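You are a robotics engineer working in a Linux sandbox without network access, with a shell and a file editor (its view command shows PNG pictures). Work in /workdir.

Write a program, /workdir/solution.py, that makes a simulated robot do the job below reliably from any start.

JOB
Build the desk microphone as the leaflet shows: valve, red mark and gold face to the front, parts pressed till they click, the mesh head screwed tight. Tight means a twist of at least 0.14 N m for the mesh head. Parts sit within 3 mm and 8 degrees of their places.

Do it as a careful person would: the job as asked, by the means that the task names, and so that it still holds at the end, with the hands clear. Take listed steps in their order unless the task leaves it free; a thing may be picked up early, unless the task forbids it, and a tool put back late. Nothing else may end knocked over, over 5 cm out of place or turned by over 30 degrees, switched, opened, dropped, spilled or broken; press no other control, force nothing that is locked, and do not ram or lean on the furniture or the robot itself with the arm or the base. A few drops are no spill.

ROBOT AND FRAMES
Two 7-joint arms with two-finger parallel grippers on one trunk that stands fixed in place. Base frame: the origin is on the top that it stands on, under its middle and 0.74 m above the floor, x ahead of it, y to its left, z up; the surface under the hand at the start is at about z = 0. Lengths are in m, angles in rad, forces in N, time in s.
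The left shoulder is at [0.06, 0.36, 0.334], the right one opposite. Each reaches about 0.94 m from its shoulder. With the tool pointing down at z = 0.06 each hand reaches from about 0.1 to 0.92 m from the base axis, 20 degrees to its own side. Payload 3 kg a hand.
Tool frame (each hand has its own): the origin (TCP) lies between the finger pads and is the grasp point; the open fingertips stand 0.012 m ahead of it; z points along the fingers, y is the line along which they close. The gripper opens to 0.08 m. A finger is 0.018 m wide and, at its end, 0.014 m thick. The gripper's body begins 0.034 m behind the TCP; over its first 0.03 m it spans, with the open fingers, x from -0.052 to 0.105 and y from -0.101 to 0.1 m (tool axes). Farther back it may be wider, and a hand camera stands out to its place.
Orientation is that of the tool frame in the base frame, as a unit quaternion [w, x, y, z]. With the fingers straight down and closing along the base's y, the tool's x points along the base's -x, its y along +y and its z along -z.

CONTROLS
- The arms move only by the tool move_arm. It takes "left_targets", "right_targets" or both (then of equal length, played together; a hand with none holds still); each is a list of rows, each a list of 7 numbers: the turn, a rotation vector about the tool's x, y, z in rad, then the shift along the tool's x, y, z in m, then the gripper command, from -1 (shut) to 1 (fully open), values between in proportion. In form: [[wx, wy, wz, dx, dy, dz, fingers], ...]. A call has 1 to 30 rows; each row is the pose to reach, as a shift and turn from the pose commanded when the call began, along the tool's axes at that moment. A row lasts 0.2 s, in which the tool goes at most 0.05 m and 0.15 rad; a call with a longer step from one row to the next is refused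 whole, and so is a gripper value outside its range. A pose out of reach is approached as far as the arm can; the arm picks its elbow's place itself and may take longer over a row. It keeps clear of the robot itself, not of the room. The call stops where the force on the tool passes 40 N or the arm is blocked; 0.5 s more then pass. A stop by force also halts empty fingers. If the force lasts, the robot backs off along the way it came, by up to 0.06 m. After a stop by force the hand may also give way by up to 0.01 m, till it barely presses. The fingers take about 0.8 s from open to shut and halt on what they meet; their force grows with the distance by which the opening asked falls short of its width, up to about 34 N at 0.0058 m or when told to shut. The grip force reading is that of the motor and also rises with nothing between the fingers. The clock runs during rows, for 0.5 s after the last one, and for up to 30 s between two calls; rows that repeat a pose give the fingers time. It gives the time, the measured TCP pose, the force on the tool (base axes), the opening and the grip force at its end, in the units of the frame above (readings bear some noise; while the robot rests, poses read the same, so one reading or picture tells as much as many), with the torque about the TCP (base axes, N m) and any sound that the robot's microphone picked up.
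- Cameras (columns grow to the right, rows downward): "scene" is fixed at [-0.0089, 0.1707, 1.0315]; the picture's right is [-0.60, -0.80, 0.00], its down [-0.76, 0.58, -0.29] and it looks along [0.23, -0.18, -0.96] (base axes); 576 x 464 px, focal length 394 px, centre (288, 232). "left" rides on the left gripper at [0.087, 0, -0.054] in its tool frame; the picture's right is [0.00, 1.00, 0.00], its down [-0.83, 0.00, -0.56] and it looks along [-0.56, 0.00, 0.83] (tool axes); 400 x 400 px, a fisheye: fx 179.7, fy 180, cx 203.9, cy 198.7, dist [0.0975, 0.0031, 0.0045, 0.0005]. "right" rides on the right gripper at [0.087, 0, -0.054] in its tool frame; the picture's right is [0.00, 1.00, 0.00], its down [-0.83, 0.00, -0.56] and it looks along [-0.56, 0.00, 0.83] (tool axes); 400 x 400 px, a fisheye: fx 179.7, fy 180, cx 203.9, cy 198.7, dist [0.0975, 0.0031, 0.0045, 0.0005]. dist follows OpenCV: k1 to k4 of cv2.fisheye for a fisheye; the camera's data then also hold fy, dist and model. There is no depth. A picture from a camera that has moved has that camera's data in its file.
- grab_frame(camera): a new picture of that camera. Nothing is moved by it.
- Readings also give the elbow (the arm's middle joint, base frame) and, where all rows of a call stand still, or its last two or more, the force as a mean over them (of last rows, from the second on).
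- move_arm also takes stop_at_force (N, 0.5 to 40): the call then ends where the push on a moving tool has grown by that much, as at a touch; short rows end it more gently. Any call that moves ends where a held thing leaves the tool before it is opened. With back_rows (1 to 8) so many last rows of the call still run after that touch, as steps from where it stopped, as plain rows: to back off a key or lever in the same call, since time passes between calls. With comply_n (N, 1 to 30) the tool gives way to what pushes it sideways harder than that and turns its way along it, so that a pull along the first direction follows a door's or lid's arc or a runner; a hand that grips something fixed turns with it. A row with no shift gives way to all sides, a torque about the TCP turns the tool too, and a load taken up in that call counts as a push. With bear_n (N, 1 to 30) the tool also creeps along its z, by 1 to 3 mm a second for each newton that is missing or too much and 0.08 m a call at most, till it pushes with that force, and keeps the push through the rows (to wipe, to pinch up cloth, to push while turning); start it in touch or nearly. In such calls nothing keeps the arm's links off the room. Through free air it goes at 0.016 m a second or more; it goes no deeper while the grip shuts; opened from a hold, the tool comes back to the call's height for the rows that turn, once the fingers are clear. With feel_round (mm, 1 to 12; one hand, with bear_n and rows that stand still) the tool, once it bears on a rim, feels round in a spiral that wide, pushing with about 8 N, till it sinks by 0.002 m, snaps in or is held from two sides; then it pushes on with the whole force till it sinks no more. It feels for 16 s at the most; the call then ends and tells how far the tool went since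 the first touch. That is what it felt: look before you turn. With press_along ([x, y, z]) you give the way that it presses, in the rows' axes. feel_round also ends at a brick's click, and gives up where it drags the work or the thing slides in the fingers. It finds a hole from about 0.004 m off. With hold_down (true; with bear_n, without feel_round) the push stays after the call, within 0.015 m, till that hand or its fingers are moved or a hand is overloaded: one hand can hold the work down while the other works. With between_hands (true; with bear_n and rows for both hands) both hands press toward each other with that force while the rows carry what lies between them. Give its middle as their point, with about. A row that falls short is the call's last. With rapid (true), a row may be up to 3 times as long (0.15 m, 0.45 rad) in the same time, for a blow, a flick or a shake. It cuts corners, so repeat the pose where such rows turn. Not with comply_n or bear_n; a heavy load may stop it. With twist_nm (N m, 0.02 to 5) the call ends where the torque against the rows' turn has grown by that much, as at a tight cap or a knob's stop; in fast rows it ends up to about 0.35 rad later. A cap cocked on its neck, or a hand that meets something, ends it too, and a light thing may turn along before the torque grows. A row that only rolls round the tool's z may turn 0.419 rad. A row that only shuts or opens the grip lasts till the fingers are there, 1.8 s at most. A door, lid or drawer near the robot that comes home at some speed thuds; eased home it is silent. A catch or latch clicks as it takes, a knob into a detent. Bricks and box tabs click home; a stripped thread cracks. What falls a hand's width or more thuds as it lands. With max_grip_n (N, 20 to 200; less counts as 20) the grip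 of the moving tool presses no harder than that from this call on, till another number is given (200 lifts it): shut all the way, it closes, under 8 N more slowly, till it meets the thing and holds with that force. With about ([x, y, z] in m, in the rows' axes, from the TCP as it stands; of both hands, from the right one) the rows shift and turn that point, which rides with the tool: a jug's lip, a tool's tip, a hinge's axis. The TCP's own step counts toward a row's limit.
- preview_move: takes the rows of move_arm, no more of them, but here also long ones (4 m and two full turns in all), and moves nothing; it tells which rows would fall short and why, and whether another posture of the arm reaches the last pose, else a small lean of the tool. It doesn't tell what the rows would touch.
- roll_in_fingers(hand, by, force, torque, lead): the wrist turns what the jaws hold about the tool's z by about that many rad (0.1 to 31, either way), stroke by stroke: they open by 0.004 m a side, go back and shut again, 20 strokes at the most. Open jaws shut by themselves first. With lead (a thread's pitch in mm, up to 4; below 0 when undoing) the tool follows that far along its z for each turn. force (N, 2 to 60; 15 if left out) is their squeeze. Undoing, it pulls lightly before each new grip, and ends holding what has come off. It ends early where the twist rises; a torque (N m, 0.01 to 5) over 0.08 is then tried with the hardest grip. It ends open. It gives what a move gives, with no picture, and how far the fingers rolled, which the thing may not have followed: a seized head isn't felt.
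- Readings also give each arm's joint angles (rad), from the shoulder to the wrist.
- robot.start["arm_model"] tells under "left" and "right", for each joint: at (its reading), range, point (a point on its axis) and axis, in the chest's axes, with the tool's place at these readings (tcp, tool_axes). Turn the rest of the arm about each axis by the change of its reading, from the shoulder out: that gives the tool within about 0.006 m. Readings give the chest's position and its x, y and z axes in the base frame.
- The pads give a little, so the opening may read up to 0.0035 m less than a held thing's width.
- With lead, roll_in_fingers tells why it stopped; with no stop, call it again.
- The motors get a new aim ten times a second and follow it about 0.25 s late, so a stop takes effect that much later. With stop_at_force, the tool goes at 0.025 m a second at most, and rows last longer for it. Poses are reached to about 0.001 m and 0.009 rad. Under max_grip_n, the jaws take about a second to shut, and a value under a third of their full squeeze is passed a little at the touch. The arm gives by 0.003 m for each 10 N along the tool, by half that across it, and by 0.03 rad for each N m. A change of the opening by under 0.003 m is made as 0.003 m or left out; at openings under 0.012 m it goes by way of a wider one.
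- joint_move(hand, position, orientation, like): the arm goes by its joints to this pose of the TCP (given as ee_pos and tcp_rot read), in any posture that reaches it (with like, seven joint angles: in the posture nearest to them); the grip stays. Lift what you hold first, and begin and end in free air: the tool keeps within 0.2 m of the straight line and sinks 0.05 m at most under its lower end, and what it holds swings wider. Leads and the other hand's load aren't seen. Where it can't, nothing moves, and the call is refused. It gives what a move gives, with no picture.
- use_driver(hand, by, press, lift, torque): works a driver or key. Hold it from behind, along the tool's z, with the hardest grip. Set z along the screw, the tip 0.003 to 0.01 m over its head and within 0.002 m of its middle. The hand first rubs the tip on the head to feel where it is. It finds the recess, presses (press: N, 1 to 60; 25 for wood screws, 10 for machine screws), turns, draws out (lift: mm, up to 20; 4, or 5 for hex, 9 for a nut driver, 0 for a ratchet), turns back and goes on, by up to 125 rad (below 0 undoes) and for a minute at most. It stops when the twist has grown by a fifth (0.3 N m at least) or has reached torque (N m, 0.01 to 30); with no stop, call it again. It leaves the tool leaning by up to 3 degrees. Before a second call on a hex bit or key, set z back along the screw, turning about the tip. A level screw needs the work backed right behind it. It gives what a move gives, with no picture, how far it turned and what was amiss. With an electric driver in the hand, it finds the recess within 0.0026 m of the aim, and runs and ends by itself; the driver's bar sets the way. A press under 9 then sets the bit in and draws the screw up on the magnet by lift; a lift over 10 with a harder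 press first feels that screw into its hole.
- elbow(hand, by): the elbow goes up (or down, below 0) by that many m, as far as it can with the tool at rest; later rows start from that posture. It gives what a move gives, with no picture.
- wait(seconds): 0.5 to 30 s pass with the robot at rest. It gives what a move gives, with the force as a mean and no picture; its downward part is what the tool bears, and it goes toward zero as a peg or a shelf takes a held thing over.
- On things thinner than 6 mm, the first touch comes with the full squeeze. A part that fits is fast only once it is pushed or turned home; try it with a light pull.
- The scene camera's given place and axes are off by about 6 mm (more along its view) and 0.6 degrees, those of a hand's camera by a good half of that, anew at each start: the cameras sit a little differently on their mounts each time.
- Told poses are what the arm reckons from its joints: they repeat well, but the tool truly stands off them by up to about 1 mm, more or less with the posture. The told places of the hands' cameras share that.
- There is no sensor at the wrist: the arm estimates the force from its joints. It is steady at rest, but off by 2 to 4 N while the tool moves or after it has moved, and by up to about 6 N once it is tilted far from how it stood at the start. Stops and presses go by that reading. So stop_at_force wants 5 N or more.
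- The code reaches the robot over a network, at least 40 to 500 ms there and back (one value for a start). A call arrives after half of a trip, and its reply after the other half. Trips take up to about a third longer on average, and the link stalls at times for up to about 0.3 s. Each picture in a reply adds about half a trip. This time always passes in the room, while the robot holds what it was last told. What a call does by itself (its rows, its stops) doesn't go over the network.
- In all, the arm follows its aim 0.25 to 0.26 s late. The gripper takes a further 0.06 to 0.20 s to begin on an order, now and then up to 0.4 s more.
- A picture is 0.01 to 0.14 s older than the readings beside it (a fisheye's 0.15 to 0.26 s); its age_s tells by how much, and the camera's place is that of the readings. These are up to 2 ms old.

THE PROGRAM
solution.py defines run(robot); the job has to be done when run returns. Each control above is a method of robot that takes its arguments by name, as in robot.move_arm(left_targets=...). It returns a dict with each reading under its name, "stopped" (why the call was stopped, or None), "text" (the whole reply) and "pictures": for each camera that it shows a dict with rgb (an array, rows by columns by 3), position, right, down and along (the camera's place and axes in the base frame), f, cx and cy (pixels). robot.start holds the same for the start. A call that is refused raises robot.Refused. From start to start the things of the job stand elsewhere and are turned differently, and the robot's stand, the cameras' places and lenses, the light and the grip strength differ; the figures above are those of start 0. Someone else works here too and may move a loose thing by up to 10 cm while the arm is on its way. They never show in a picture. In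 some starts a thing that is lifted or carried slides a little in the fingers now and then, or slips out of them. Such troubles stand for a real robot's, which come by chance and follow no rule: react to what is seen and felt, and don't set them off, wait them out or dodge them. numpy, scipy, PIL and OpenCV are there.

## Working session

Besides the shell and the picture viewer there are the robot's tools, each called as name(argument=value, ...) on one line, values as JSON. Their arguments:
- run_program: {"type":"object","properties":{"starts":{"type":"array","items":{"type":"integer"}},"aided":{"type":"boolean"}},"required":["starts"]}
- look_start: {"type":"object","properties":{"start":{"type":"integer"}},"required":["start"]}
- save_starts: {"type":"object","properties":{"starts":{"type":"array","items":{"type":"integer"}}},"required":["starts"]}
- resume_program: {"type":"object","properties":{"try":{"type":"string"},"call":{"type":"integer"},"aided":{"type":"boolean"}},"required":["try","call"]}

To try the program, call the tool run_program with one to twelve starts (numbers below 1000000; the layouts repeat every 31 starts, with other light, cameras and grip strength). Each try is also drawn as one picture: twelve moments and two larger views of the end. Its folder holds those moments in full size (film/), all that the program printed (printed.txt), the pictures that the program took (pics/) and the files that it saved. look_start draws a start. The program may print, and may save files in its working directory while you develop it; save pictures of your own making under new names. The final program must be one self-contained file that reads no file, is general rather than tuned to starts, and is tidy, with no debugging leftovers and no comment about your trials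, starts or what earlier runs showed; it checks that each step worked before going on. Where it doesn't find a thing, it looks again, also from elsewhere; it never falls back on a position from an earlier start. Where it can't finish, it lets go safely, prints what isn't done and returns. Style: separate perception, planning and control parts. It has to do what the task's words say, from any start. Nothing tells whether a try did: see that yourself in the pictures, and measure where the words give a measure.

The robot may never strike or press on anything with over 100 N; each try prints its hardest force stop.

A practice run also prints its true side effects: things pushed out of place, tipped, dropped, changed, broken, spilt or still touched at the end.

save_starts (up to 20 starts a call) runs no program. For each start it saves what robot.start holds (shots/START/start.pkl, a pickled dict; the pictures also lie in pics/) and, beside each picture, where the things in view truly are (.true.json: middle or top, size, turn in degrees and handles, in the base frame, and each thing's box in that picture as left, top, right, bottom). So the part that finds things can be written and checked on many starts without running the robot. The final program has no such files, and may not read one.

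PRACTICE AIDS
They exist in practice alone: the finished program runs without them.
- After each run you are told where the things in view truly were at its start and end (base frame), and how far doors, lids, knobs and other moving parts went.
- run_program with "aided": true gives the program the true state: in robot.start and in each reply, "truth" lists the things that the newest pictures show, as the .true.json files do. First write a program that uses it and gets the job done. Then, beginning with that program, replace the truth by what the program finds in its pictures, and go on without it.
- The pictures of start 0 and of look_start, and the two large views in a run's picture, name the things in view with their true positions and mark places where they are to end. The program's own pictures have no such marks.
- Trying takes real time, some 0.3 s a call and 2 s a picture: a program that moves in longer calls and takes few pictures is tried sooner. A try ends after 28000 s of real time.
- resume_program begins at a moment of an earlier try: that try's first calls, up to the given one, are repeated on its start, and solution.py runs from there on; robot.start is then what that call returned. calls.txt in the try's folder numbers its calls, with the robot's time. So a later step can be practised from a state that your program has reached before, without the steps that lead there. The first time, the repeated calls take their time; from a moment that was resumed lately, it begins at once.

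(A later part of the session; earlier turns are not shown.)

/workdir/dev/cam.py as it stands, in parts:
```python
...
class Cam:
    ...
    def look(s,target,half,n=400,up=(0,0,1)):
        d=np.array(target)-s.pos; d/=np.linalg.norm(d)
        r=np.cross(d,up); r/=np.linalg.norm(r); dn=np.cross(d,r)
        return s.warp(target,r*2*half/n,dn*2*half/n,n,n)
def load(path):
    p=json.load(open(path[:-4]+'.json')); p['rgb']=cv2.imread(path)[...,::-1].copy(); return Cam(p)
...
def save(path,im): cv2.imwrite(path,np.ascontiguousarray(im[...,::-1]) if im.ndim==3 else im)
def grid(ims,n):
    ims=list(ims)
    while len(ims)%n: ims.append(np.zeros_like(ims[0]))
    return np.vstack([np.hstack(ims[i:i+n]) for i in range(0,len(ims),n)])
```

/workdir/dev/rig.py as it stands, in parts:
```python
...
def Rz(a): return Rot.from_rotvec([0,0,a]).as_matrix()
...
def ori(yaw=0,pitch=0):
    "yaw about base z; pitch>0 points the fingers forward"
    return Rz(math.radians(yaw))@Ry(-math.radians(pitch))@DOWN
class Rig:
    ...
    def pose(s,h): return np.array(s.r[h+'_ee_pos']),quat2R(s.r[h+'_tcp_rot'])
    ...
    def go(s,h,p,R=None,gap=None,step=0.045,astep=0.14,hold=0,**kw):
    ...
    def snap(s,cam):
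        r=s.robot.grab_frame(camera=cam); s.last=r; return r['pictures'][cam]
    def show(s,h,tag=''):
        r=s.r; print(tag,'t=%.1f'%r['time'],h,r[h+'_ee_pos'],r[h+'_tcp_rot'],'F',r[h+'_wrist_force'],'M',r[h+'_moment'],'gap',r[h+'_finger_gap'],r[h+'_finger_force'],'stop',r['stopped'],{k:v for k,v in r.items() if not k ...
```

run_program(starts=[3], aided=true)

```text
start 3: the program ran to its end; ended at 33 s after 26 calls; force stops 0; side effects: none; picture: runs/003_start3/film.png
truly, at the start (base frame, m): microphone foot middle [0.307, -0.051, 0.025], turned -70.0 degrees; damper ring middle [0.222, 0.109, 0.005], turned -87.0 degrees; green amplifier board middle [0.32, -0.21, 0.036], turned -90.0 degrees; body sleeve middle [0.307, 0.308, 0.035], turned -79.0 degrees; transformer can middle [0.355, 0.108, 0.016], turned -69.0 degrees; microphone frame middle [0.106, -0.142, 0.041], turned -89.0 degrees; glass valve middle [0.315, -0.275, 0.038], turned -90.0 degrees; head plate middle [0.15, -0.241, 0.011], turned -99.0 degrees; gold capsule middle [0.315, -0.33, 0.037], turned -90.0 degrees; mesh head middle [0.135, 0.064, 0.032], turned -103.0 degrees; cream knob middle [0.249, 0.172, 0.009], turned -57.0 degrees; cream knob middle [0.295, 0.227, 0.009], turned -84.0 degrees; pop screen middle [0.315, -0.405, 0.091], turned -90.0 degrees; microphone leaflet middle [0.593, -0.114, 0.133], turned -88.0 degrees
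truly, at the end (base frame, m): microphone foot middle [0.307, -0.051, 0.025], turned -70.0 degrees; damper ring middle [0.222, 0.109, 0.005], turned -87.0 degrees; green amplifier board middle [0.32, -0.21, 0.036], turned -90.0 degrees; body sleeve middle [0.307, 0.308, 0.035], turned -79.0 degrees; transformer can middle [0.355, 0.108, 0.016], turned -69.0 degrees; glass valve middle [0.315, -0.275, 0.038], turned -90.0 degrees; gold capsule middle [0.315, -0.33, 0.037], turned -90.0 degrees; mesh head middle [0.135, 0.064, 0.032], turned -103.0 degrees; cream knob middle [0.249, 0.172, 0.009], turned -57.0 degrees; cream knob middle [0.295, 0.227, 0.009], turned -84.0 degrees; pop screen middle [0.315, -0.405, 0.091], turned -90.0 degrees; microphone leaflet middle [0.593, -0.114, 0.133], turned -88.0 degrees; torn woofer middle [0.255, 0.443, 0.035], turned -90.0 degrees; wire guard middle [0.13, 0.665, 0.112], turned -90.0 degrees
6947156]
time: 3.5
left_ee_pos: [0.3512, 0.45, 0.4007]
left_tcp_rot: [0.0, -0.001, 1.0, 0.0]
left_wrist_force: [0.4, -1.6, 1.1]
left_moment: [0.34, -0.13, -0.04]
left_finger_gap: 0.0801
left_finger_force: 0.2
left_joint angles: [0.131, -0.876, -0.328, 2.601, -0.253, 1.396, -0.037]
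left_elbow: [-0.1278, 0.412, 0.5958]
right_ee_pos: [0.4237, -0.3658, 0.346]
right_tcp_rot: [-0.001, 0.0, 1.0, 0.001]
right_wrist_force: [0.5, -0.8, -0.6]
right_moment: [0.05, 0.04, 0.02]
right_finger_gap: 0.0801
right_finger_force: 0.0
right_joint angles: [-0.009, -0.586, -0.005, 2.601, -0.002, 1.129, -0.014]
right_elbow: [-0.0461, -0.359, 0.6429]
left joints allow a turn about the tool's z of: [4.363, -3.491]
chest position: [0.0001, -0.0, 0.3339]
chest axes: [[1.0, 0.0, 0.0], [0.0, 1.0, 0.0], [0.0, 0.0, 1.0]]
dict_keys([])
 t=8.2 right [0.6078, -0.2623, 0.2567] [0.383, -0.015, 0.924, 0.008] F [-0.5, -1.5, -1.3] M [0.01, -0.02, 0.25] gap 0.0801 0.1 stop None {}
 t=10.4 right [0.6026, -0.1626, 0.2585] [0.383, -0.018, 0.924, 0.009] F [-1.0, -2.5, -3.6] M [0.26, -0.4, 0.35] gap 0.0801 0.0 stop None {}
 t=12.7 right [0.6004, -0.0645, 0.2571] [0.382, -0.018, 0.924, 0.005] F [-0.4, -0.5, -4.6] M [0.02, -0.28, 0.32] gap 0.0801 0.0 stop None {}
 t=14.8 right [0.5964, 0.0373, 0.2589] [0.384, -0.015, 0.923, 0.006] F [-0.3, -1.2, -3.7] M [-0.09, -0.31, 0.23] gap 0.0801 0.1 stop None {}
 t=16.9 right [0.5598, 0.0339, 0.1877] [0.381, -0.014, 0.924, 0.007] F [0.7, 0.1, -4.5] M [-0.18, -0.21, 0.2] gap 0.0801 0.1 stop None {}
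 t=19.1 right [0.5629, -0.0647, 0.1874] [0.383, -0.017, 0.924, 0.007] F [-1.5, -0.5, -2.4] M [-0.07, -0.22, 0.12] gap 0.0801 0.0 stop None {}
 t=21.3 right [0.5663, -0.1647, 0.1871] [0.383, -0.016, 0.924, 0.008] F [0.0, -0.8, -4.0] M [0.0, -0.23, 0.25] gap 0.0801 0.1 stop None {}
 t=23.5 right [0.57, -0.2658, 0.1886] [0.383, -0.017, 0.924, 0.008] F [0.7, -0.6, -4.4] M [0.07, -0.23, 0.31] gap 0.0801 0.0 stop None {}
 t=25.5 right [0.5324, -0.2659, 0.1162] [0.383, -0.018, 0.923, 0.004] F [0.8, -2.0, -2.6] M [0.18, -0.13, 0.43] gap 0.0801 0.1 stop None {}
 t=27.6 right [0.5291, -0.1662, 0.117] [0.383, -0.016, 0.924, 0.007] F [-0.2, -1.0, -4.8] M [-0.11, -0.33, 0.32] gap 0.0801 0.1 stop None {}
 t=29.8 right [0.5256, -0.0664, 0.1166] [0.383, -0.015, 0.924, 0.006] F [-0.7, -1.8, -2.9] M [0.09, -0.23, 0.4] gap 0.0801 0.0 stop None {}
 t=32.0 right [0.5219, 0.0338, 0.1173] [0.383, -0.015, 0.924, 0.006] F [-0.1, -0.7, -4.3] M [-0.02, -0.24, 0.17] gap 0.0801 0.0 stop None {}
taken
```

```bash
cd /workdir; ls runs/003_start3 runs/003_start3/pics; head -c 1500 runs/003_start3/printed.txt; cat runs/003_start3/calls.txt | head -8; cd dev; python3 -c "
from cam import *
import glob, math
fs=sorted(glob.glob('../runs/003_start3/pics/*right.png')); print(fs)
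save('m.png',grid([load(f).rgb[::-1,::-1] for f in fs[-12:]],4))
"
```

```text
runs/003_start3:
calls.txt
film
film.png
pics
printed.txt
solution.py

runs/003_start3/pics:
000_left.json
000_left.png
000_right.json
000_right.png
000_scene.json
000_scene.png
005_right.json
005_right.png
007_right.json
007_right.png
010_right.json
010_right.png
012_right.json
012_right.png
015_right.json
015_right.png
017_right.json
017_right.png
019_right.json
019_right.png
022_right.json
022_right.png
024_right.json
024_right.png
026_right.json
026_right.png
029_right.json
029_right.png
031_right.json
031_right.png
/workdir/runs/003_start3 ['.link', 'solution.py', 'printed.txt', 'pics']
[{'name': 'microphone foot', 'centre': [0.307, -0.051, 0.025], 'size': [0.152, 0.125, 0.05], 'yaw': -70.0, 'tilt': 0, 'foot_top_z': [0.0, 0.05]}, {'name': 'damper ring', 'centre': [0.222, 0.109, 0.005], 'size': [0.05, 0.05, 0.01], 'yaw': -87.0, 'tilt': 0, 'foot_top_z': [0.0, 0.01]}, {'name': 'green amplifier board', 'centre': [0.32, -0.21, 0.036], 'size': [0.04, 0.008, 0.056], 'yaw': -90.0, 'tilt': 3, 'foot_top_z': [0.008, 0.064]}, {'name': 'body sleeve', 'centre': [0.307, 0.308, 0.035], 'size': [0.054, 0.054, 0.07], 'yaw': -79.0, 'tilt': 0, 'foot_top_z': [0.0, 0.07]}, {'name': 'transformer can', 'centre': [0.355, 0.108, 0.016], 'size': [0.03, 0.03, 0.032], 'yaw': -69.0, 'tilt': 0, 'foot_top_z': [0.0, 0.032]}, {'name': 'microphone frame', 'centre': [0.106, -0.142, 0.041], 'size': [0.054, 0.054, 0.082], 'yaw': -89.0, 'tilt': 0, 'foot_top_z': [0.0, 0.082]}, {'name': 'glass valve', 'centre': [0.315, -0.275, 0.038], 'size': [0.019, 0.019, 0.046], 'yaw': -90.0, 'tilt': 0, 'foot_top_z': [0.015, 0.061]}, {'name': 'head plate', 'centre': [0.15, -0.241, 0.011], 'size': [0.054, 0.054, 0.021], 'yaw': -99.0, 'tilt':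 0, 'foot_top_z': [0.0, 0.021]}, {'name': 'gold capsule', 'centre': [0.315, -0.33, 0.037], 'size': [0.032, 0.012, 0.049], 'yaw': -90.0, 'tilt': 0, 'foot_top_z': [0.012, 0.061]}, {'name': 'mesh head', 'centre': [0.135, 0.064, 0.032], 'size': [0.054, 0.054, 0.063], 'yaw': -103.0, 'tilt': 0, 'foot_top_z': [01 3.5 s move_arm
2 5.8 s move_arm
3 8.2 s move_arm
4 8.6 s grab_frame
5 10.4 s move_arm
6 10.8 s grab_frame
7 12.7 s move_arm
8 13.0 s grab_frame
['../runs/003_start3/pics/000_right.png', '../runs/003_start3/pics/005_right.png', '../runs/003_start3/pics/007_right.png', '../runs/003_start3/pics/010_right.png', '../runs/003_start3/pics/012_right.png', '../runs/003_start3/pics/015_right.png', '../runs/003_start3/pics/017_right.png', '../runs/003_start3/pics/019_right.png', '../runs/003_start3/pics/022_right.png', '../runs/003_start3/pics/024_right.png', '../runs/003_start3/pics/026_right.png', '../runs/003_start3/pics/029_right.png', '../runs/003_start3/pics/031_right.png']
```

View /workdir/dev/m.png

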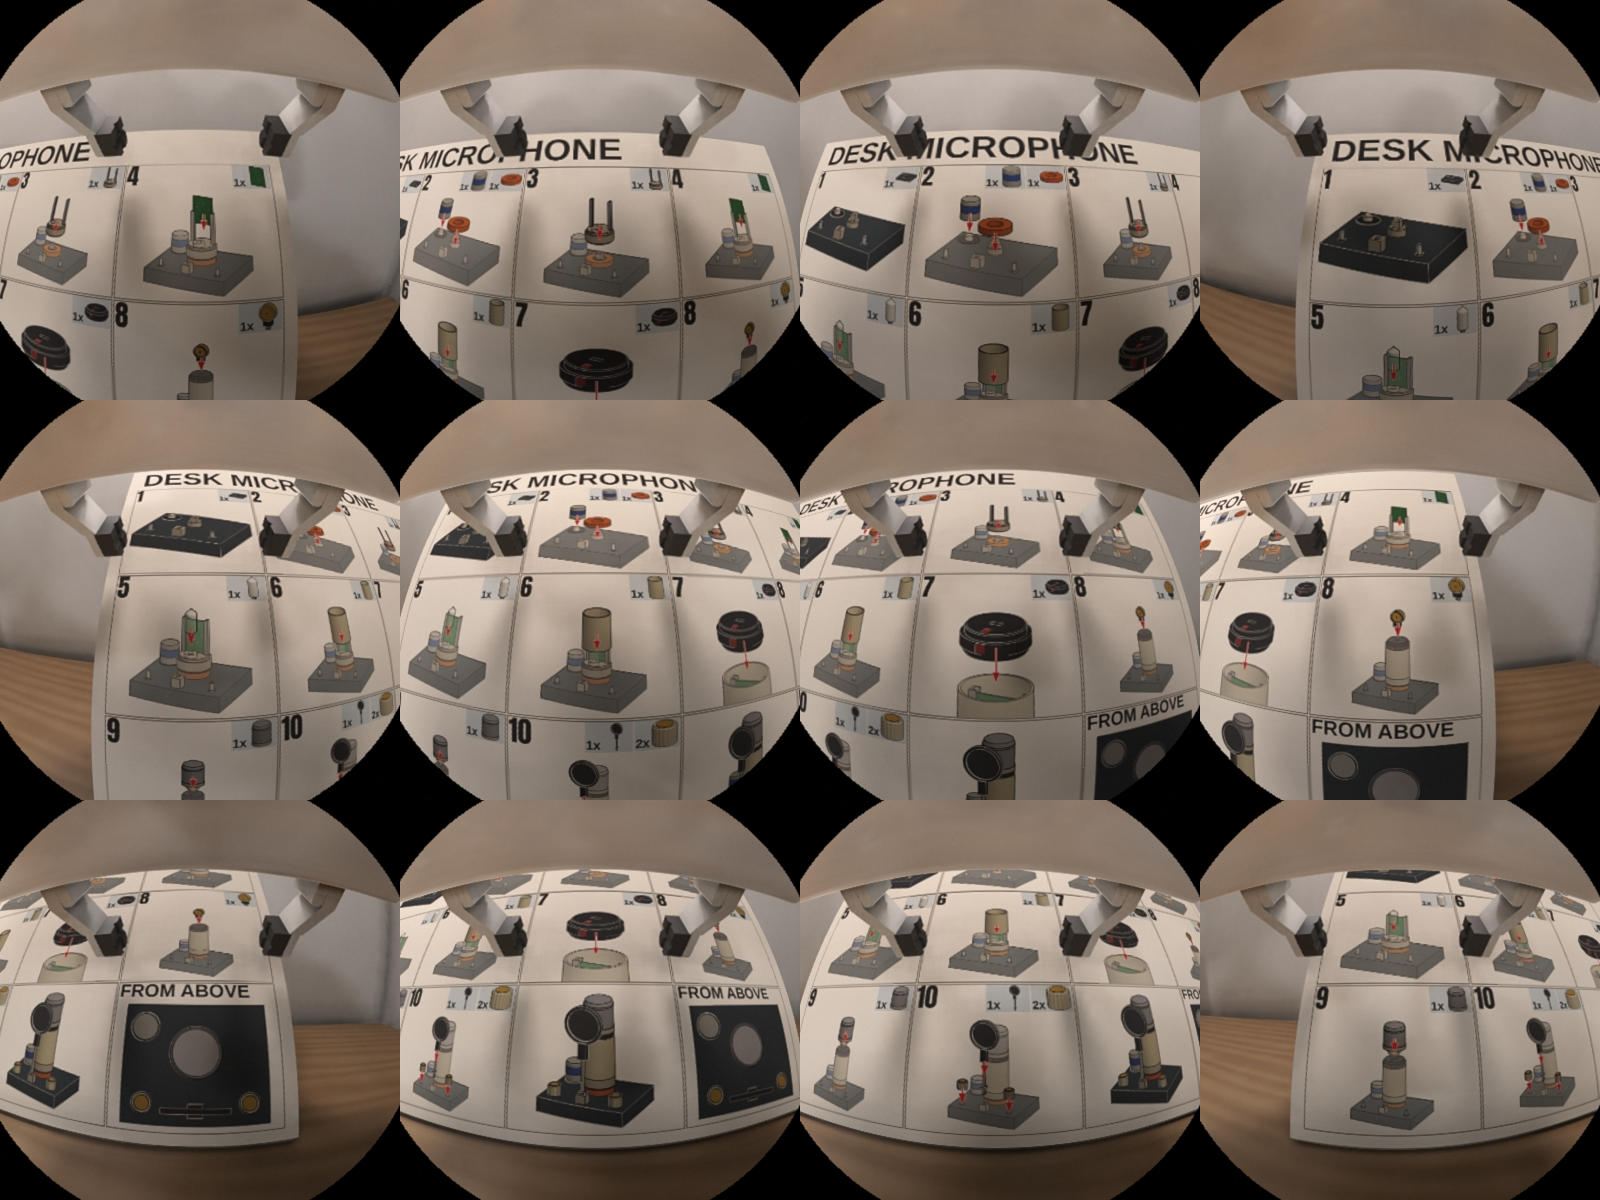

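```bash
cd /workdir/dev; python3 -c "
from cam import *
import glob, math
fs=sorted(glob.glob('../runs/003_start3/pics/*right.png'))[-12:]
order=[3,2,1,0,4,5,6,7,11,10,9,8]
out=[]
for i in order:
    im=load(fs[i]).rgb[::-1,::-1][165:335,110:290].astype(np.float32)
    im=np.clip((im/np.percentile(im,97))**0.75*240,0,255).astype(np.uint8)
    out.append(cv2.resize(im,None,fx=3.3,fy=3.3,interpolation=cv2.INTER_LANCZOS4))
save('m.png',grid(out[:6],3)); save('m2.png',grid(out[6:],3))
"
```

```text
(no output)
```

View /workdir/dev/m.png

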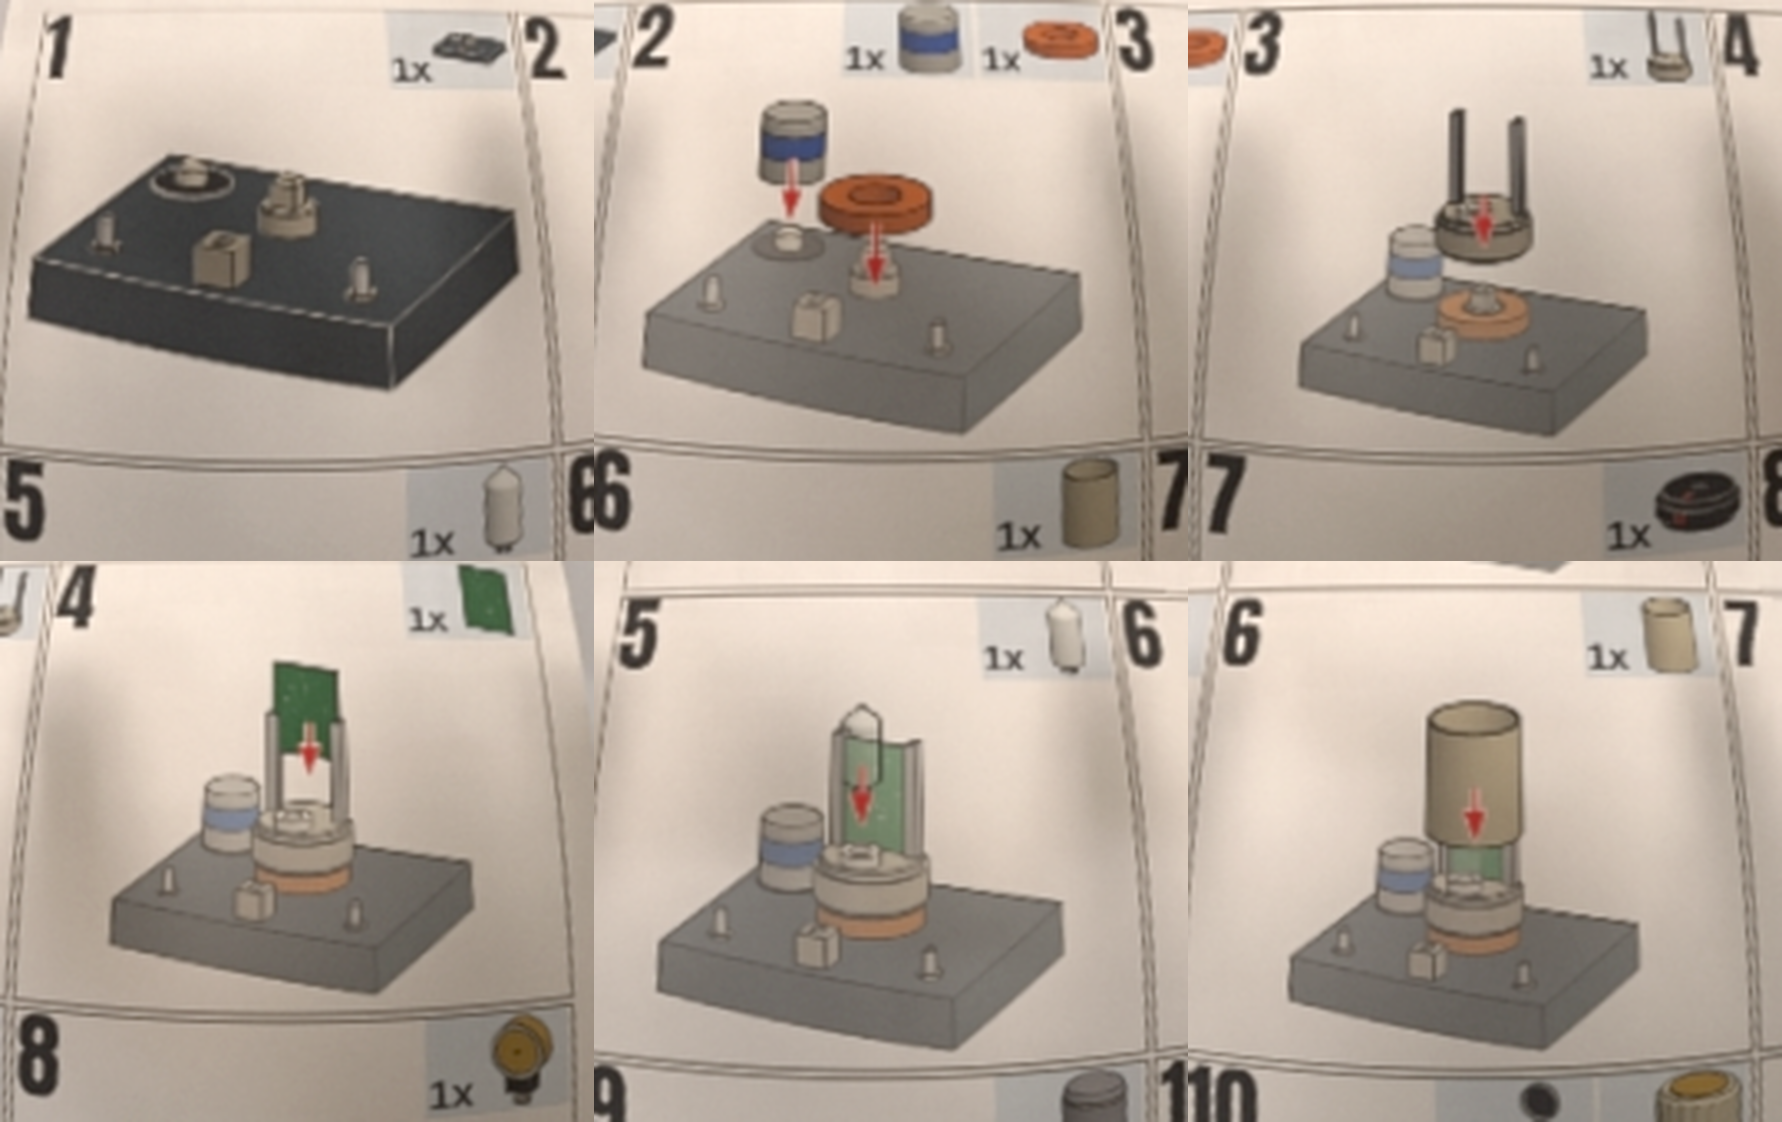

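View /workdir/dev/m2.png

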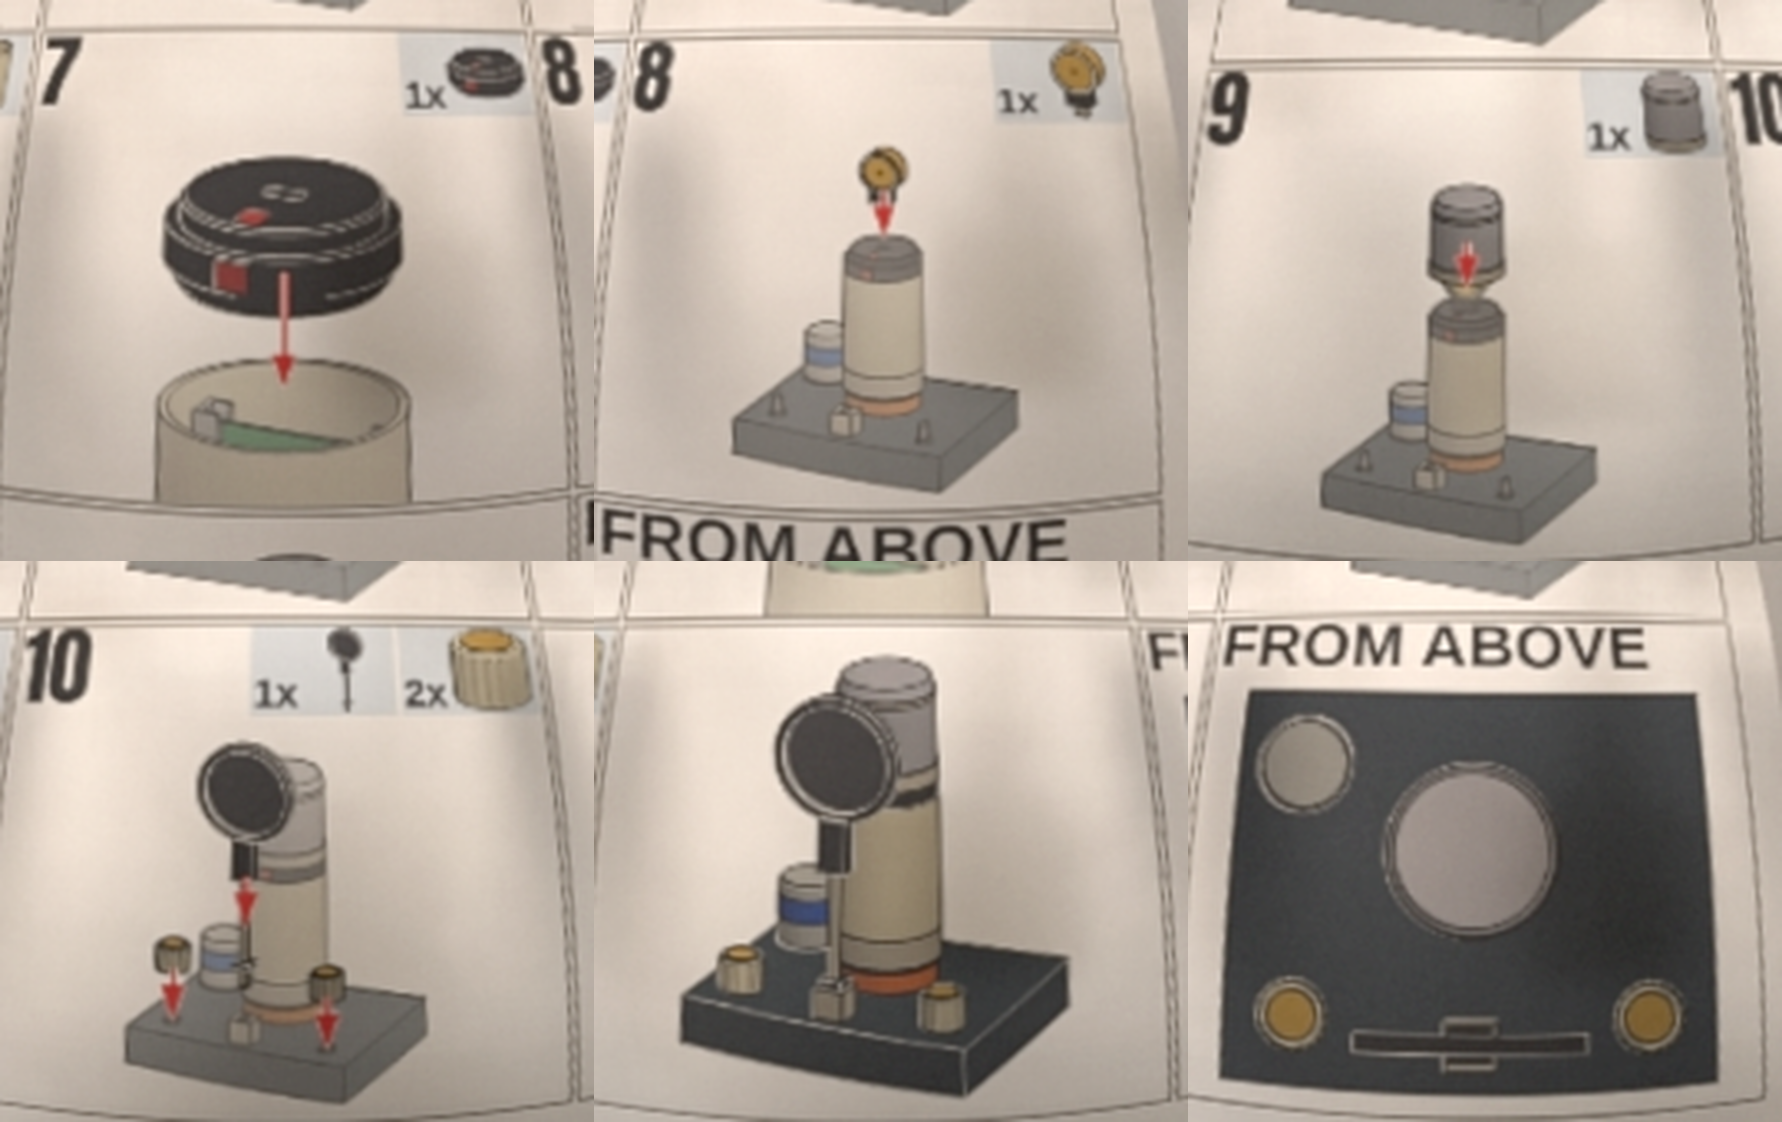

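```bash
cd /workdir; cat > solution.py <<'EOF'
import sys, os, pickle
sys.path.insert(0,'/workdir/dev')
import numpy as np, math
from rig import *
CAM=np.array([0.087,0,-0.054])
def run(robot):
    g=Rig(robot)
    T={}
    for t in robot.start['truth']: T.setdefault(t['name'].split()[-1],t)
    g.go('left',[0.35,0.45,0.4],ori(0))
    g.go('right',[0.35,-0.2,0.35],ori(0))
    shots=[]
    def shot(h,name,P,yaw,pitch,back,up):
        R=ori(yaw,pitch); d=Rz(math.radians(yaw))[:,0]
        cam=np.array(P)-d*back+[0,0,up]
        g.go(h,cam-R@CAM,R,hold=2); g.show(h,name)
        p=g.snap(h); shots.append(dict(name=name,P=P,pic=p,pose=g.pose(h),hand=h))
    def top(n): t=T[n]; return np.array([t['centre'][0],t['centre'][1],t['foot_top_z'][1]])
    F=top('foot')
    for yaw in (0,45,90,-45,-90):
        g.go('right',[F[0],F[1],0.2],ori(yaw))
        shot('right','foot',F,yaw,0,0.0 if yaw==0 else 0.02,0.085)
        shot('right','foot',F,yaw,0,0.087,0.075)
    g.go('right',[F[0],F[1],0.2],ori(0))
    shot('right','foot',F,0,25,0.11,0.045)
    shot('right','foot',F,0,25,0.07,0.045)
    for n in('frame','plate'):
        P=top(n)
        for yaw in (0,-60):
            g.go('right',[P[0]+0.08,P[1],0.22],ori(yaw))
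            shot('right',n,P,yaw,0,0,0.075)
            shot('right',n,P,yaw,0,0.03,0.075)
    for n in('board','valve','capsule'):
        P=top(n)
        g.go('right',[P[0],P[1],0.2],ori(0))
        shot('right',n,P,0,0,0.0,0.07)
        shot('right',n,P,0,20,0.075,0.03)
    g.go('right',[0.3,-0.3,0.3],ori(0))
    P=top('screen')
    shot('right','screen',P,0,10,0.08,0.06)
    g.go('right',[0.35,-0.4,0.35],ori(0))
    for n in('sleeve','knob','can','ring','head'):
        P=top(n)
        g.go('left',[P[0]+0.05,P[1],0.2],ori(0))
        shot('left',n,P,0,0,0.0,0.075)
        if n!='head': shot('left',n,P,0,10,0.07,0.07)
        else: shot('left',n,P,0,0,0.04,0.075)
    pickle.dump(shots,open('shots.pkl','wb'))
EOF
```

```text
(no output)
```

run_program(starts=[3], aided=true)

```text
start 3: the program ran to its end; ended at 134 s after 96 calls; force stops 1, the hardest at 55 N; side effects: none; picture: runs/004_start3/film.png
truly, at the start (base frame, m): microphone foot middle [0.307, -0.051, 0.025], turned -70.0 degrees; damper ring middle [0.222, 0.109, 0.005], turned -87.0 degrees; green amplifier board middle [0.32, -0.21, 0.036], turned -90.0 degrees; body sleeve middle [0.307, 0.308, 0.035], turned -79.0 degrees; transformer can middle [0.355, 0.108, 0.016], turned -69.0 degrees; microphone frame middle [0.106, -0.142, 0.041], turned -89.0 degrees; glass valve middle [0.315, -0.275, 0.038], turned -90.0 degrees; head plate middle [0.15, -0.241, 0.011], turned -99.0 degrees; gold capsule middle [0.315, -0.33, 0.037], turned -90.0 degrees; mesh head middle [0.135, 0.064, 0.032], turned -103.0 degrees; cream knob middle [0.249, 0.172, 0.009], turned -57.0 degrees; cream knob middle [0.295, 0.227, 0.009], turned -84.0 degrees; pop screen middle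 [0.315, -0.405, 0.091], turned -90.0 degrees; microphone leaflet middle [0.593, -0.114, 0.133], turned -88.0 degrees
truly, at the end (base frame, m): microphone foot middle [0.307, -0.051, 0.025], turned -70.0 degrees; damper ring middle [0.222, 0.109, 0.005], turned -87.0 degrees; green amplifier board middle [0.32, -0.21, 0.036], turned -90.0 degrees; body sleeve middle [0.219, 0.2, 0.027], turned 63.0 degrees; transformer can middle [0.355, 0.108, 0.016], turned -69.0 degrees; microphone frame middle [0.106, -0.142, 0.041], turned -89.0 degrees; glass valve middle [0.315, -0.275, 0.038], turned -90.0 degrees; head plate middle [0.15, -0.241, 0.011], turned -99.0 degrees; gold capsule middle [0.315, -0.33, 0.037], turned -90.0 degrees; mesh head middle [0.135, 0.064, 0.032], turned -103.0 degrees; cream knob middle [0.242, 0.151, 0.009], turned -6.0 degrees; cream knob middle [0.307, 0.182, 0.009], turned -49.0 degrees; pop screen middle [0.303, -0.414, 0.094], turned -89.0 degrees; microphone leaflet middle [0.593, -0.114, 0.133], turned -88.0 degrees; torn woofer middle [0.255, 0.443, 0.035], turned -90.0 degrees
op None {}
capsule t=92.7 right [0.3403, -0.3283, 0.0725] [0.163, -0.011, 0.987, 0.004] F [11.1, -2.4, -3.0] M [0.3, 0.86, 0.83] gap 0.0801 0.1 stop None {}
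screen t=97.5 right [0.3307, -0.3246, 0.1219] [0.134, 0.004, 0.991, -0.006] F [-0.4, -1.7, -1.2] M [0.13, -0.09, 0.03] gap 0.0801 0.0 stop None {}
sleeve t=103.0 left [0.3943, 0.3069, 0.0907] [0.0, 0.003, 1.0, 0.0] F [-0.2, 1.4, 1.9] M [-0.12, 0.05, -0.09] gap 0.0801 0.1 stop None {}
sleeve t=108.1 left [0.3332, 0.3081, 0.1003] [0.086, -0.002, 0.996, 0.001] F [1.0, -1.2, 2.1] M [0.15, 0.06, 0.05] gap 0.0801 0.0 stop None {}
STOP left stopped in row 4 (left hand): the force on the tool passed its limit at 55 N (the readings are from after the stop); the commanded pose is now the measured one
knob t=111.2 left [0.3401, 0.2399, 0.0785] [0.049, 0.001, 0.998, 0.026] F [0.4, -1.0, 2.1] M [0.14, 0.09, -0.01] gap 0.0801 0.1 stop stopped in row 4 (left hand): the force on the tool passed its limit at 55 N (the readings are from after the stop); the commanded pose is now the measured one {'stops so far': '1, the hardest at 55 N', 'stopped in row 4 (left hand)': 'the force on the tool passed its limit at 55 N (the readings are from after the stop); the commanded pose is now the measured one'}
knob t=113.6 left [0.2739, 0.1727, 0.0498] [0.088, 0.001, 0.996, -0.005] F [1.1, -1.2, 1.1] M [0.38, 0.08, 0.04] gap 0.0801 0.0 stop None {'stops so far': '1, the hardest at 55 N'}
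can t=118.2 left [0.4411, 0.1079, 0.0525] [-0.001, 0.002, 1.0, -0.001] F [-1.0, -0.3, 0.1] M [0.0, -0.19, 0.1] gap 0.0801 0.0 stop None {'stops so far': '1, the hardest at 55 N'}
can t=120.4 left [0.3807, 0.1075, 0.0642] [0.088, 0.001, 0.996, 0.0] F [1.4, -1.5, 0.6] M [0.25, 0.09, 0.08] gap 0.0801 0.1 stop None {'stops so far': '1, the hardest at 55 N'}
ring t=124.7 left [0.3086, 0.1104, 0.0321] [0.0, -0.003, 1.0, 0.004] F [0.1, -1.4, 2.8] M [0.08, -0.09, 0.15] gap 0.0801 0.0 stop None {'stops so far': '1, the hardest at 55 N'}
ring t=126.9 left [0.247, 0.109, 0.042] [0.087, 0.0, 0.996, 0.0] F [1.2, -0.6, -0.9] M [0.32, 0.15, 0.05] gap 0.0801 0.2 stop None {'stops so far': '1, the hardest at 55 N'}
head t=131.2 left [0.2221, 0.0634, 0.0837] [-0.001, 0.001, 1.0, 0.0] F [1.6, 1.6, 0.9] M [-0.26, 0.06, -0.17] gap 0.0801 0.0 stop None {'stops so far': '1, the hardest at 55 N'}
head t=133.2 left [0.1823, 0.0642, 0.084] [-0.001, 0.001, 1.0, 0.0] F [1.0, -1.9, 0.3] M [0.23, 0.01, -0.02] gap 0.0801 0.1 stop None {'stops so far': '1, the hardest at 55 N'}
```

```bash
cd /workdir/dev; python3 -c "
from cam import *
S=pickle.load(open('../runs/004_start3/shots.pkl','rb'))
print([(i,s['name']) for i,s in enumerate(S)])
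def br(im,g=0.7): return np.clip((im/255.)**g*270,0,255).astype(np.uint8)
out=[]
for i in (0,1,5,9,10,11):
    s=S[i]; c=Cam(s['pic']); P=s['P']-[0,0,0.02]
    out.append(br(c.look(P,0.085,580,up=(0,0,1) if i else (1,0,0))))
save('m.png',grid(out,3))
"
```

```text
[(0, 'foot'), (1, 'foot'), (2, 'foot'), (3, 'foot'), (4, 'foot'), (5, 'foot'), (6, 'foot'), (7, 'foot'), (8, 'foot'), (9, 'foot'), (10, 'foot'), (11, 'foot'), (12, 'frame'), (13, 'frame'), (14, 'frame'), (15, 'frame'), (16, 'plate'), (17, 'plate'), (18, 'plate'), (19, 'plate'), (20, 'board'), (21, 'board'), (22, 'valve'), (23, 'valve'), (24, 'capsule'), (25, 'capsule'), (26, 'screen'), (27, 'sleeve'), (28, 'sleeve'), (29, 'knob'), (30, 'knob'), (31, 'can'), (32, 'can'), (33, 'ring'), (34, 'ring'), (35, 'head'), (36, 'head')]
```

View /workdir/dev/m.png

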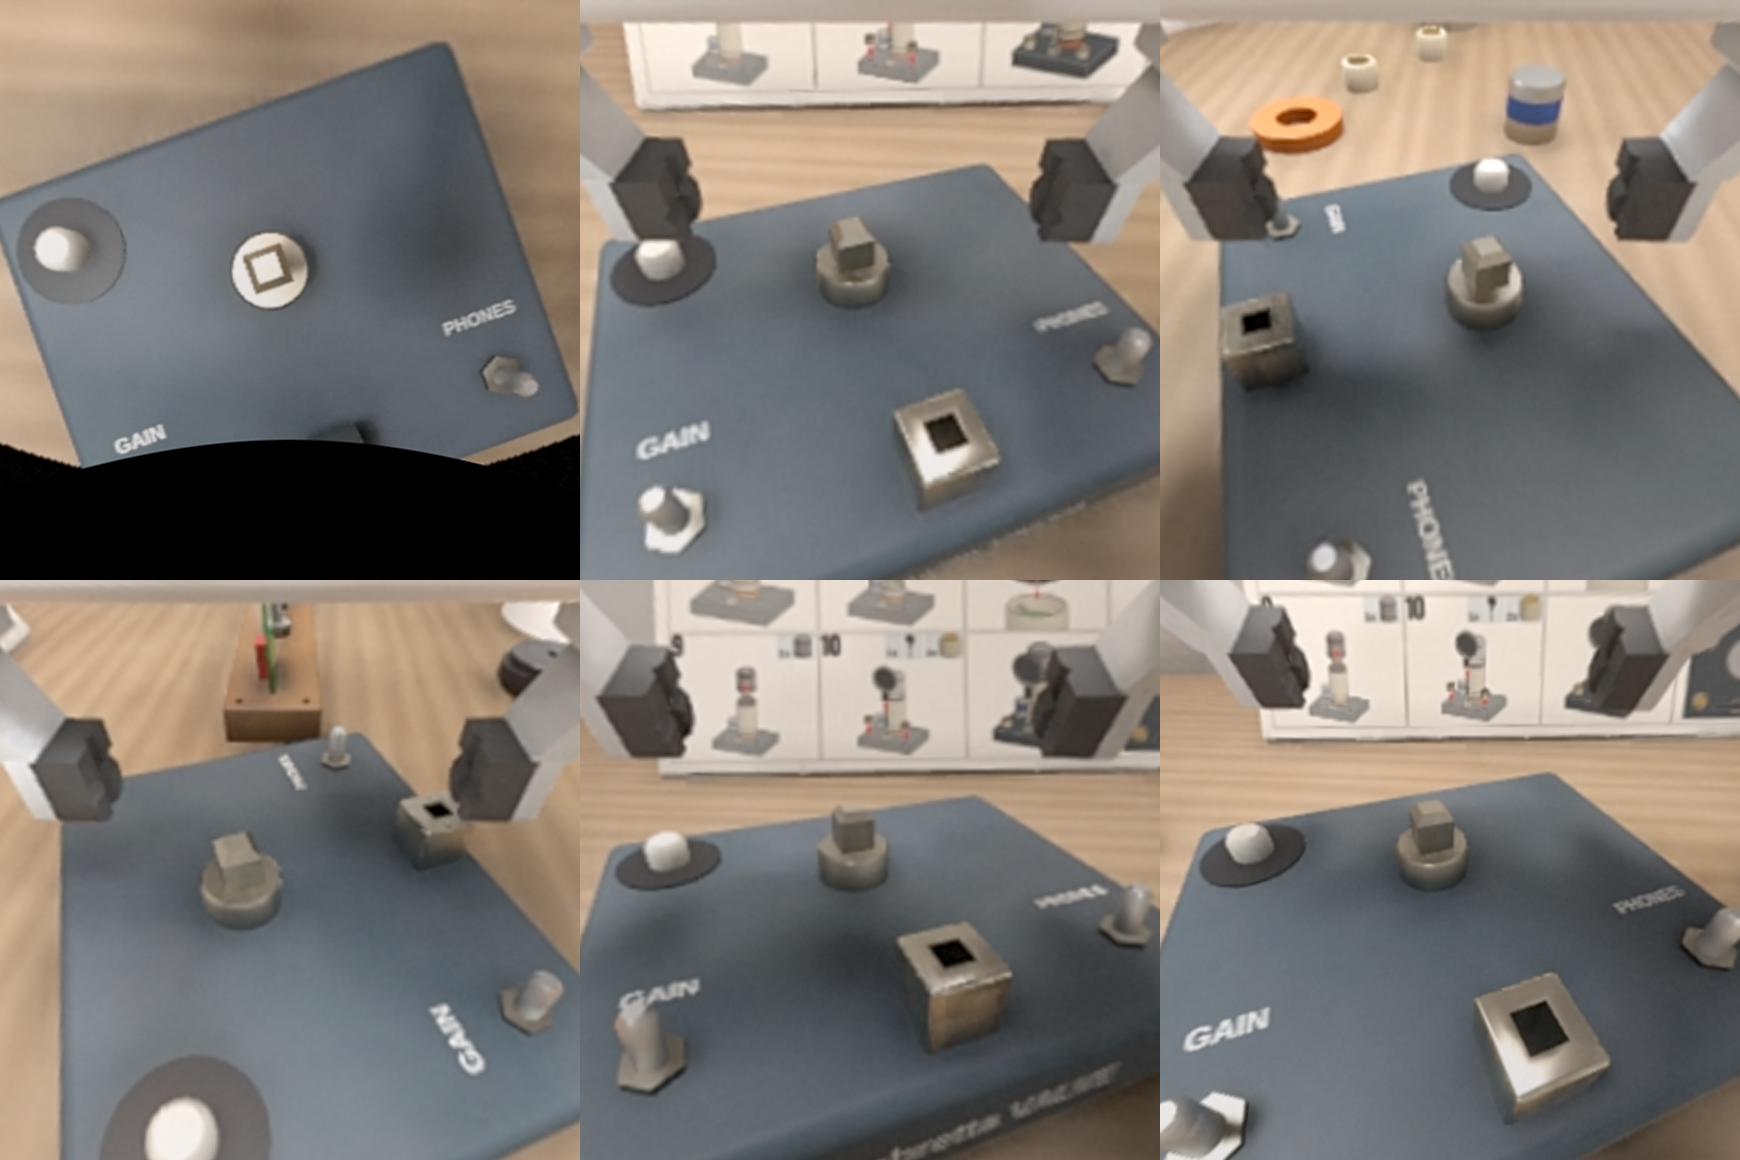

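```bash
cd /workdir/dev; python3 -c "
from cam import *
S=pickle.load(open('../runs/004_start3/shots.pkl','rb'))
def br(im,g=0.7): return np.clip((im/255.)**g*270,0,255).astype(np.uint8)
out=[]
for i,dz,h in ((12,.04,.05),(13,.04,.05),(14,.04,.05),(15,.04,.05),(16,0.005,.04),(17,0.005,.04),(18,.005,.04),(19,.005,.04)):
    s=S[i]; c=Cam(s['pic']); P=s['P']-[0,0,dz]
    out.append(br(c.look(P,h,440,up=(1,0,1))))
save('m.png',grid(out,4))
out=[]
for i,dz,h in ((20,.02,.04),(21,.02,.04),(22,.02,.04),(23,.02,.04),(24,0.02,.04),(25,0.02,.04),(27,.03,.05),(28,.03,.05),(31,.01,.03),(32,.01,.03),(34,0,.04),(36,0.02,.045)):
    s=S[i]; c=Cam(s['pic']); P=s['P']-[0,0,dz]
    out.append(br(c.look(P,h,440,up=(1,0,1))))
save('m2.png',grid(out,4))
"
```

```text
(no output)
```

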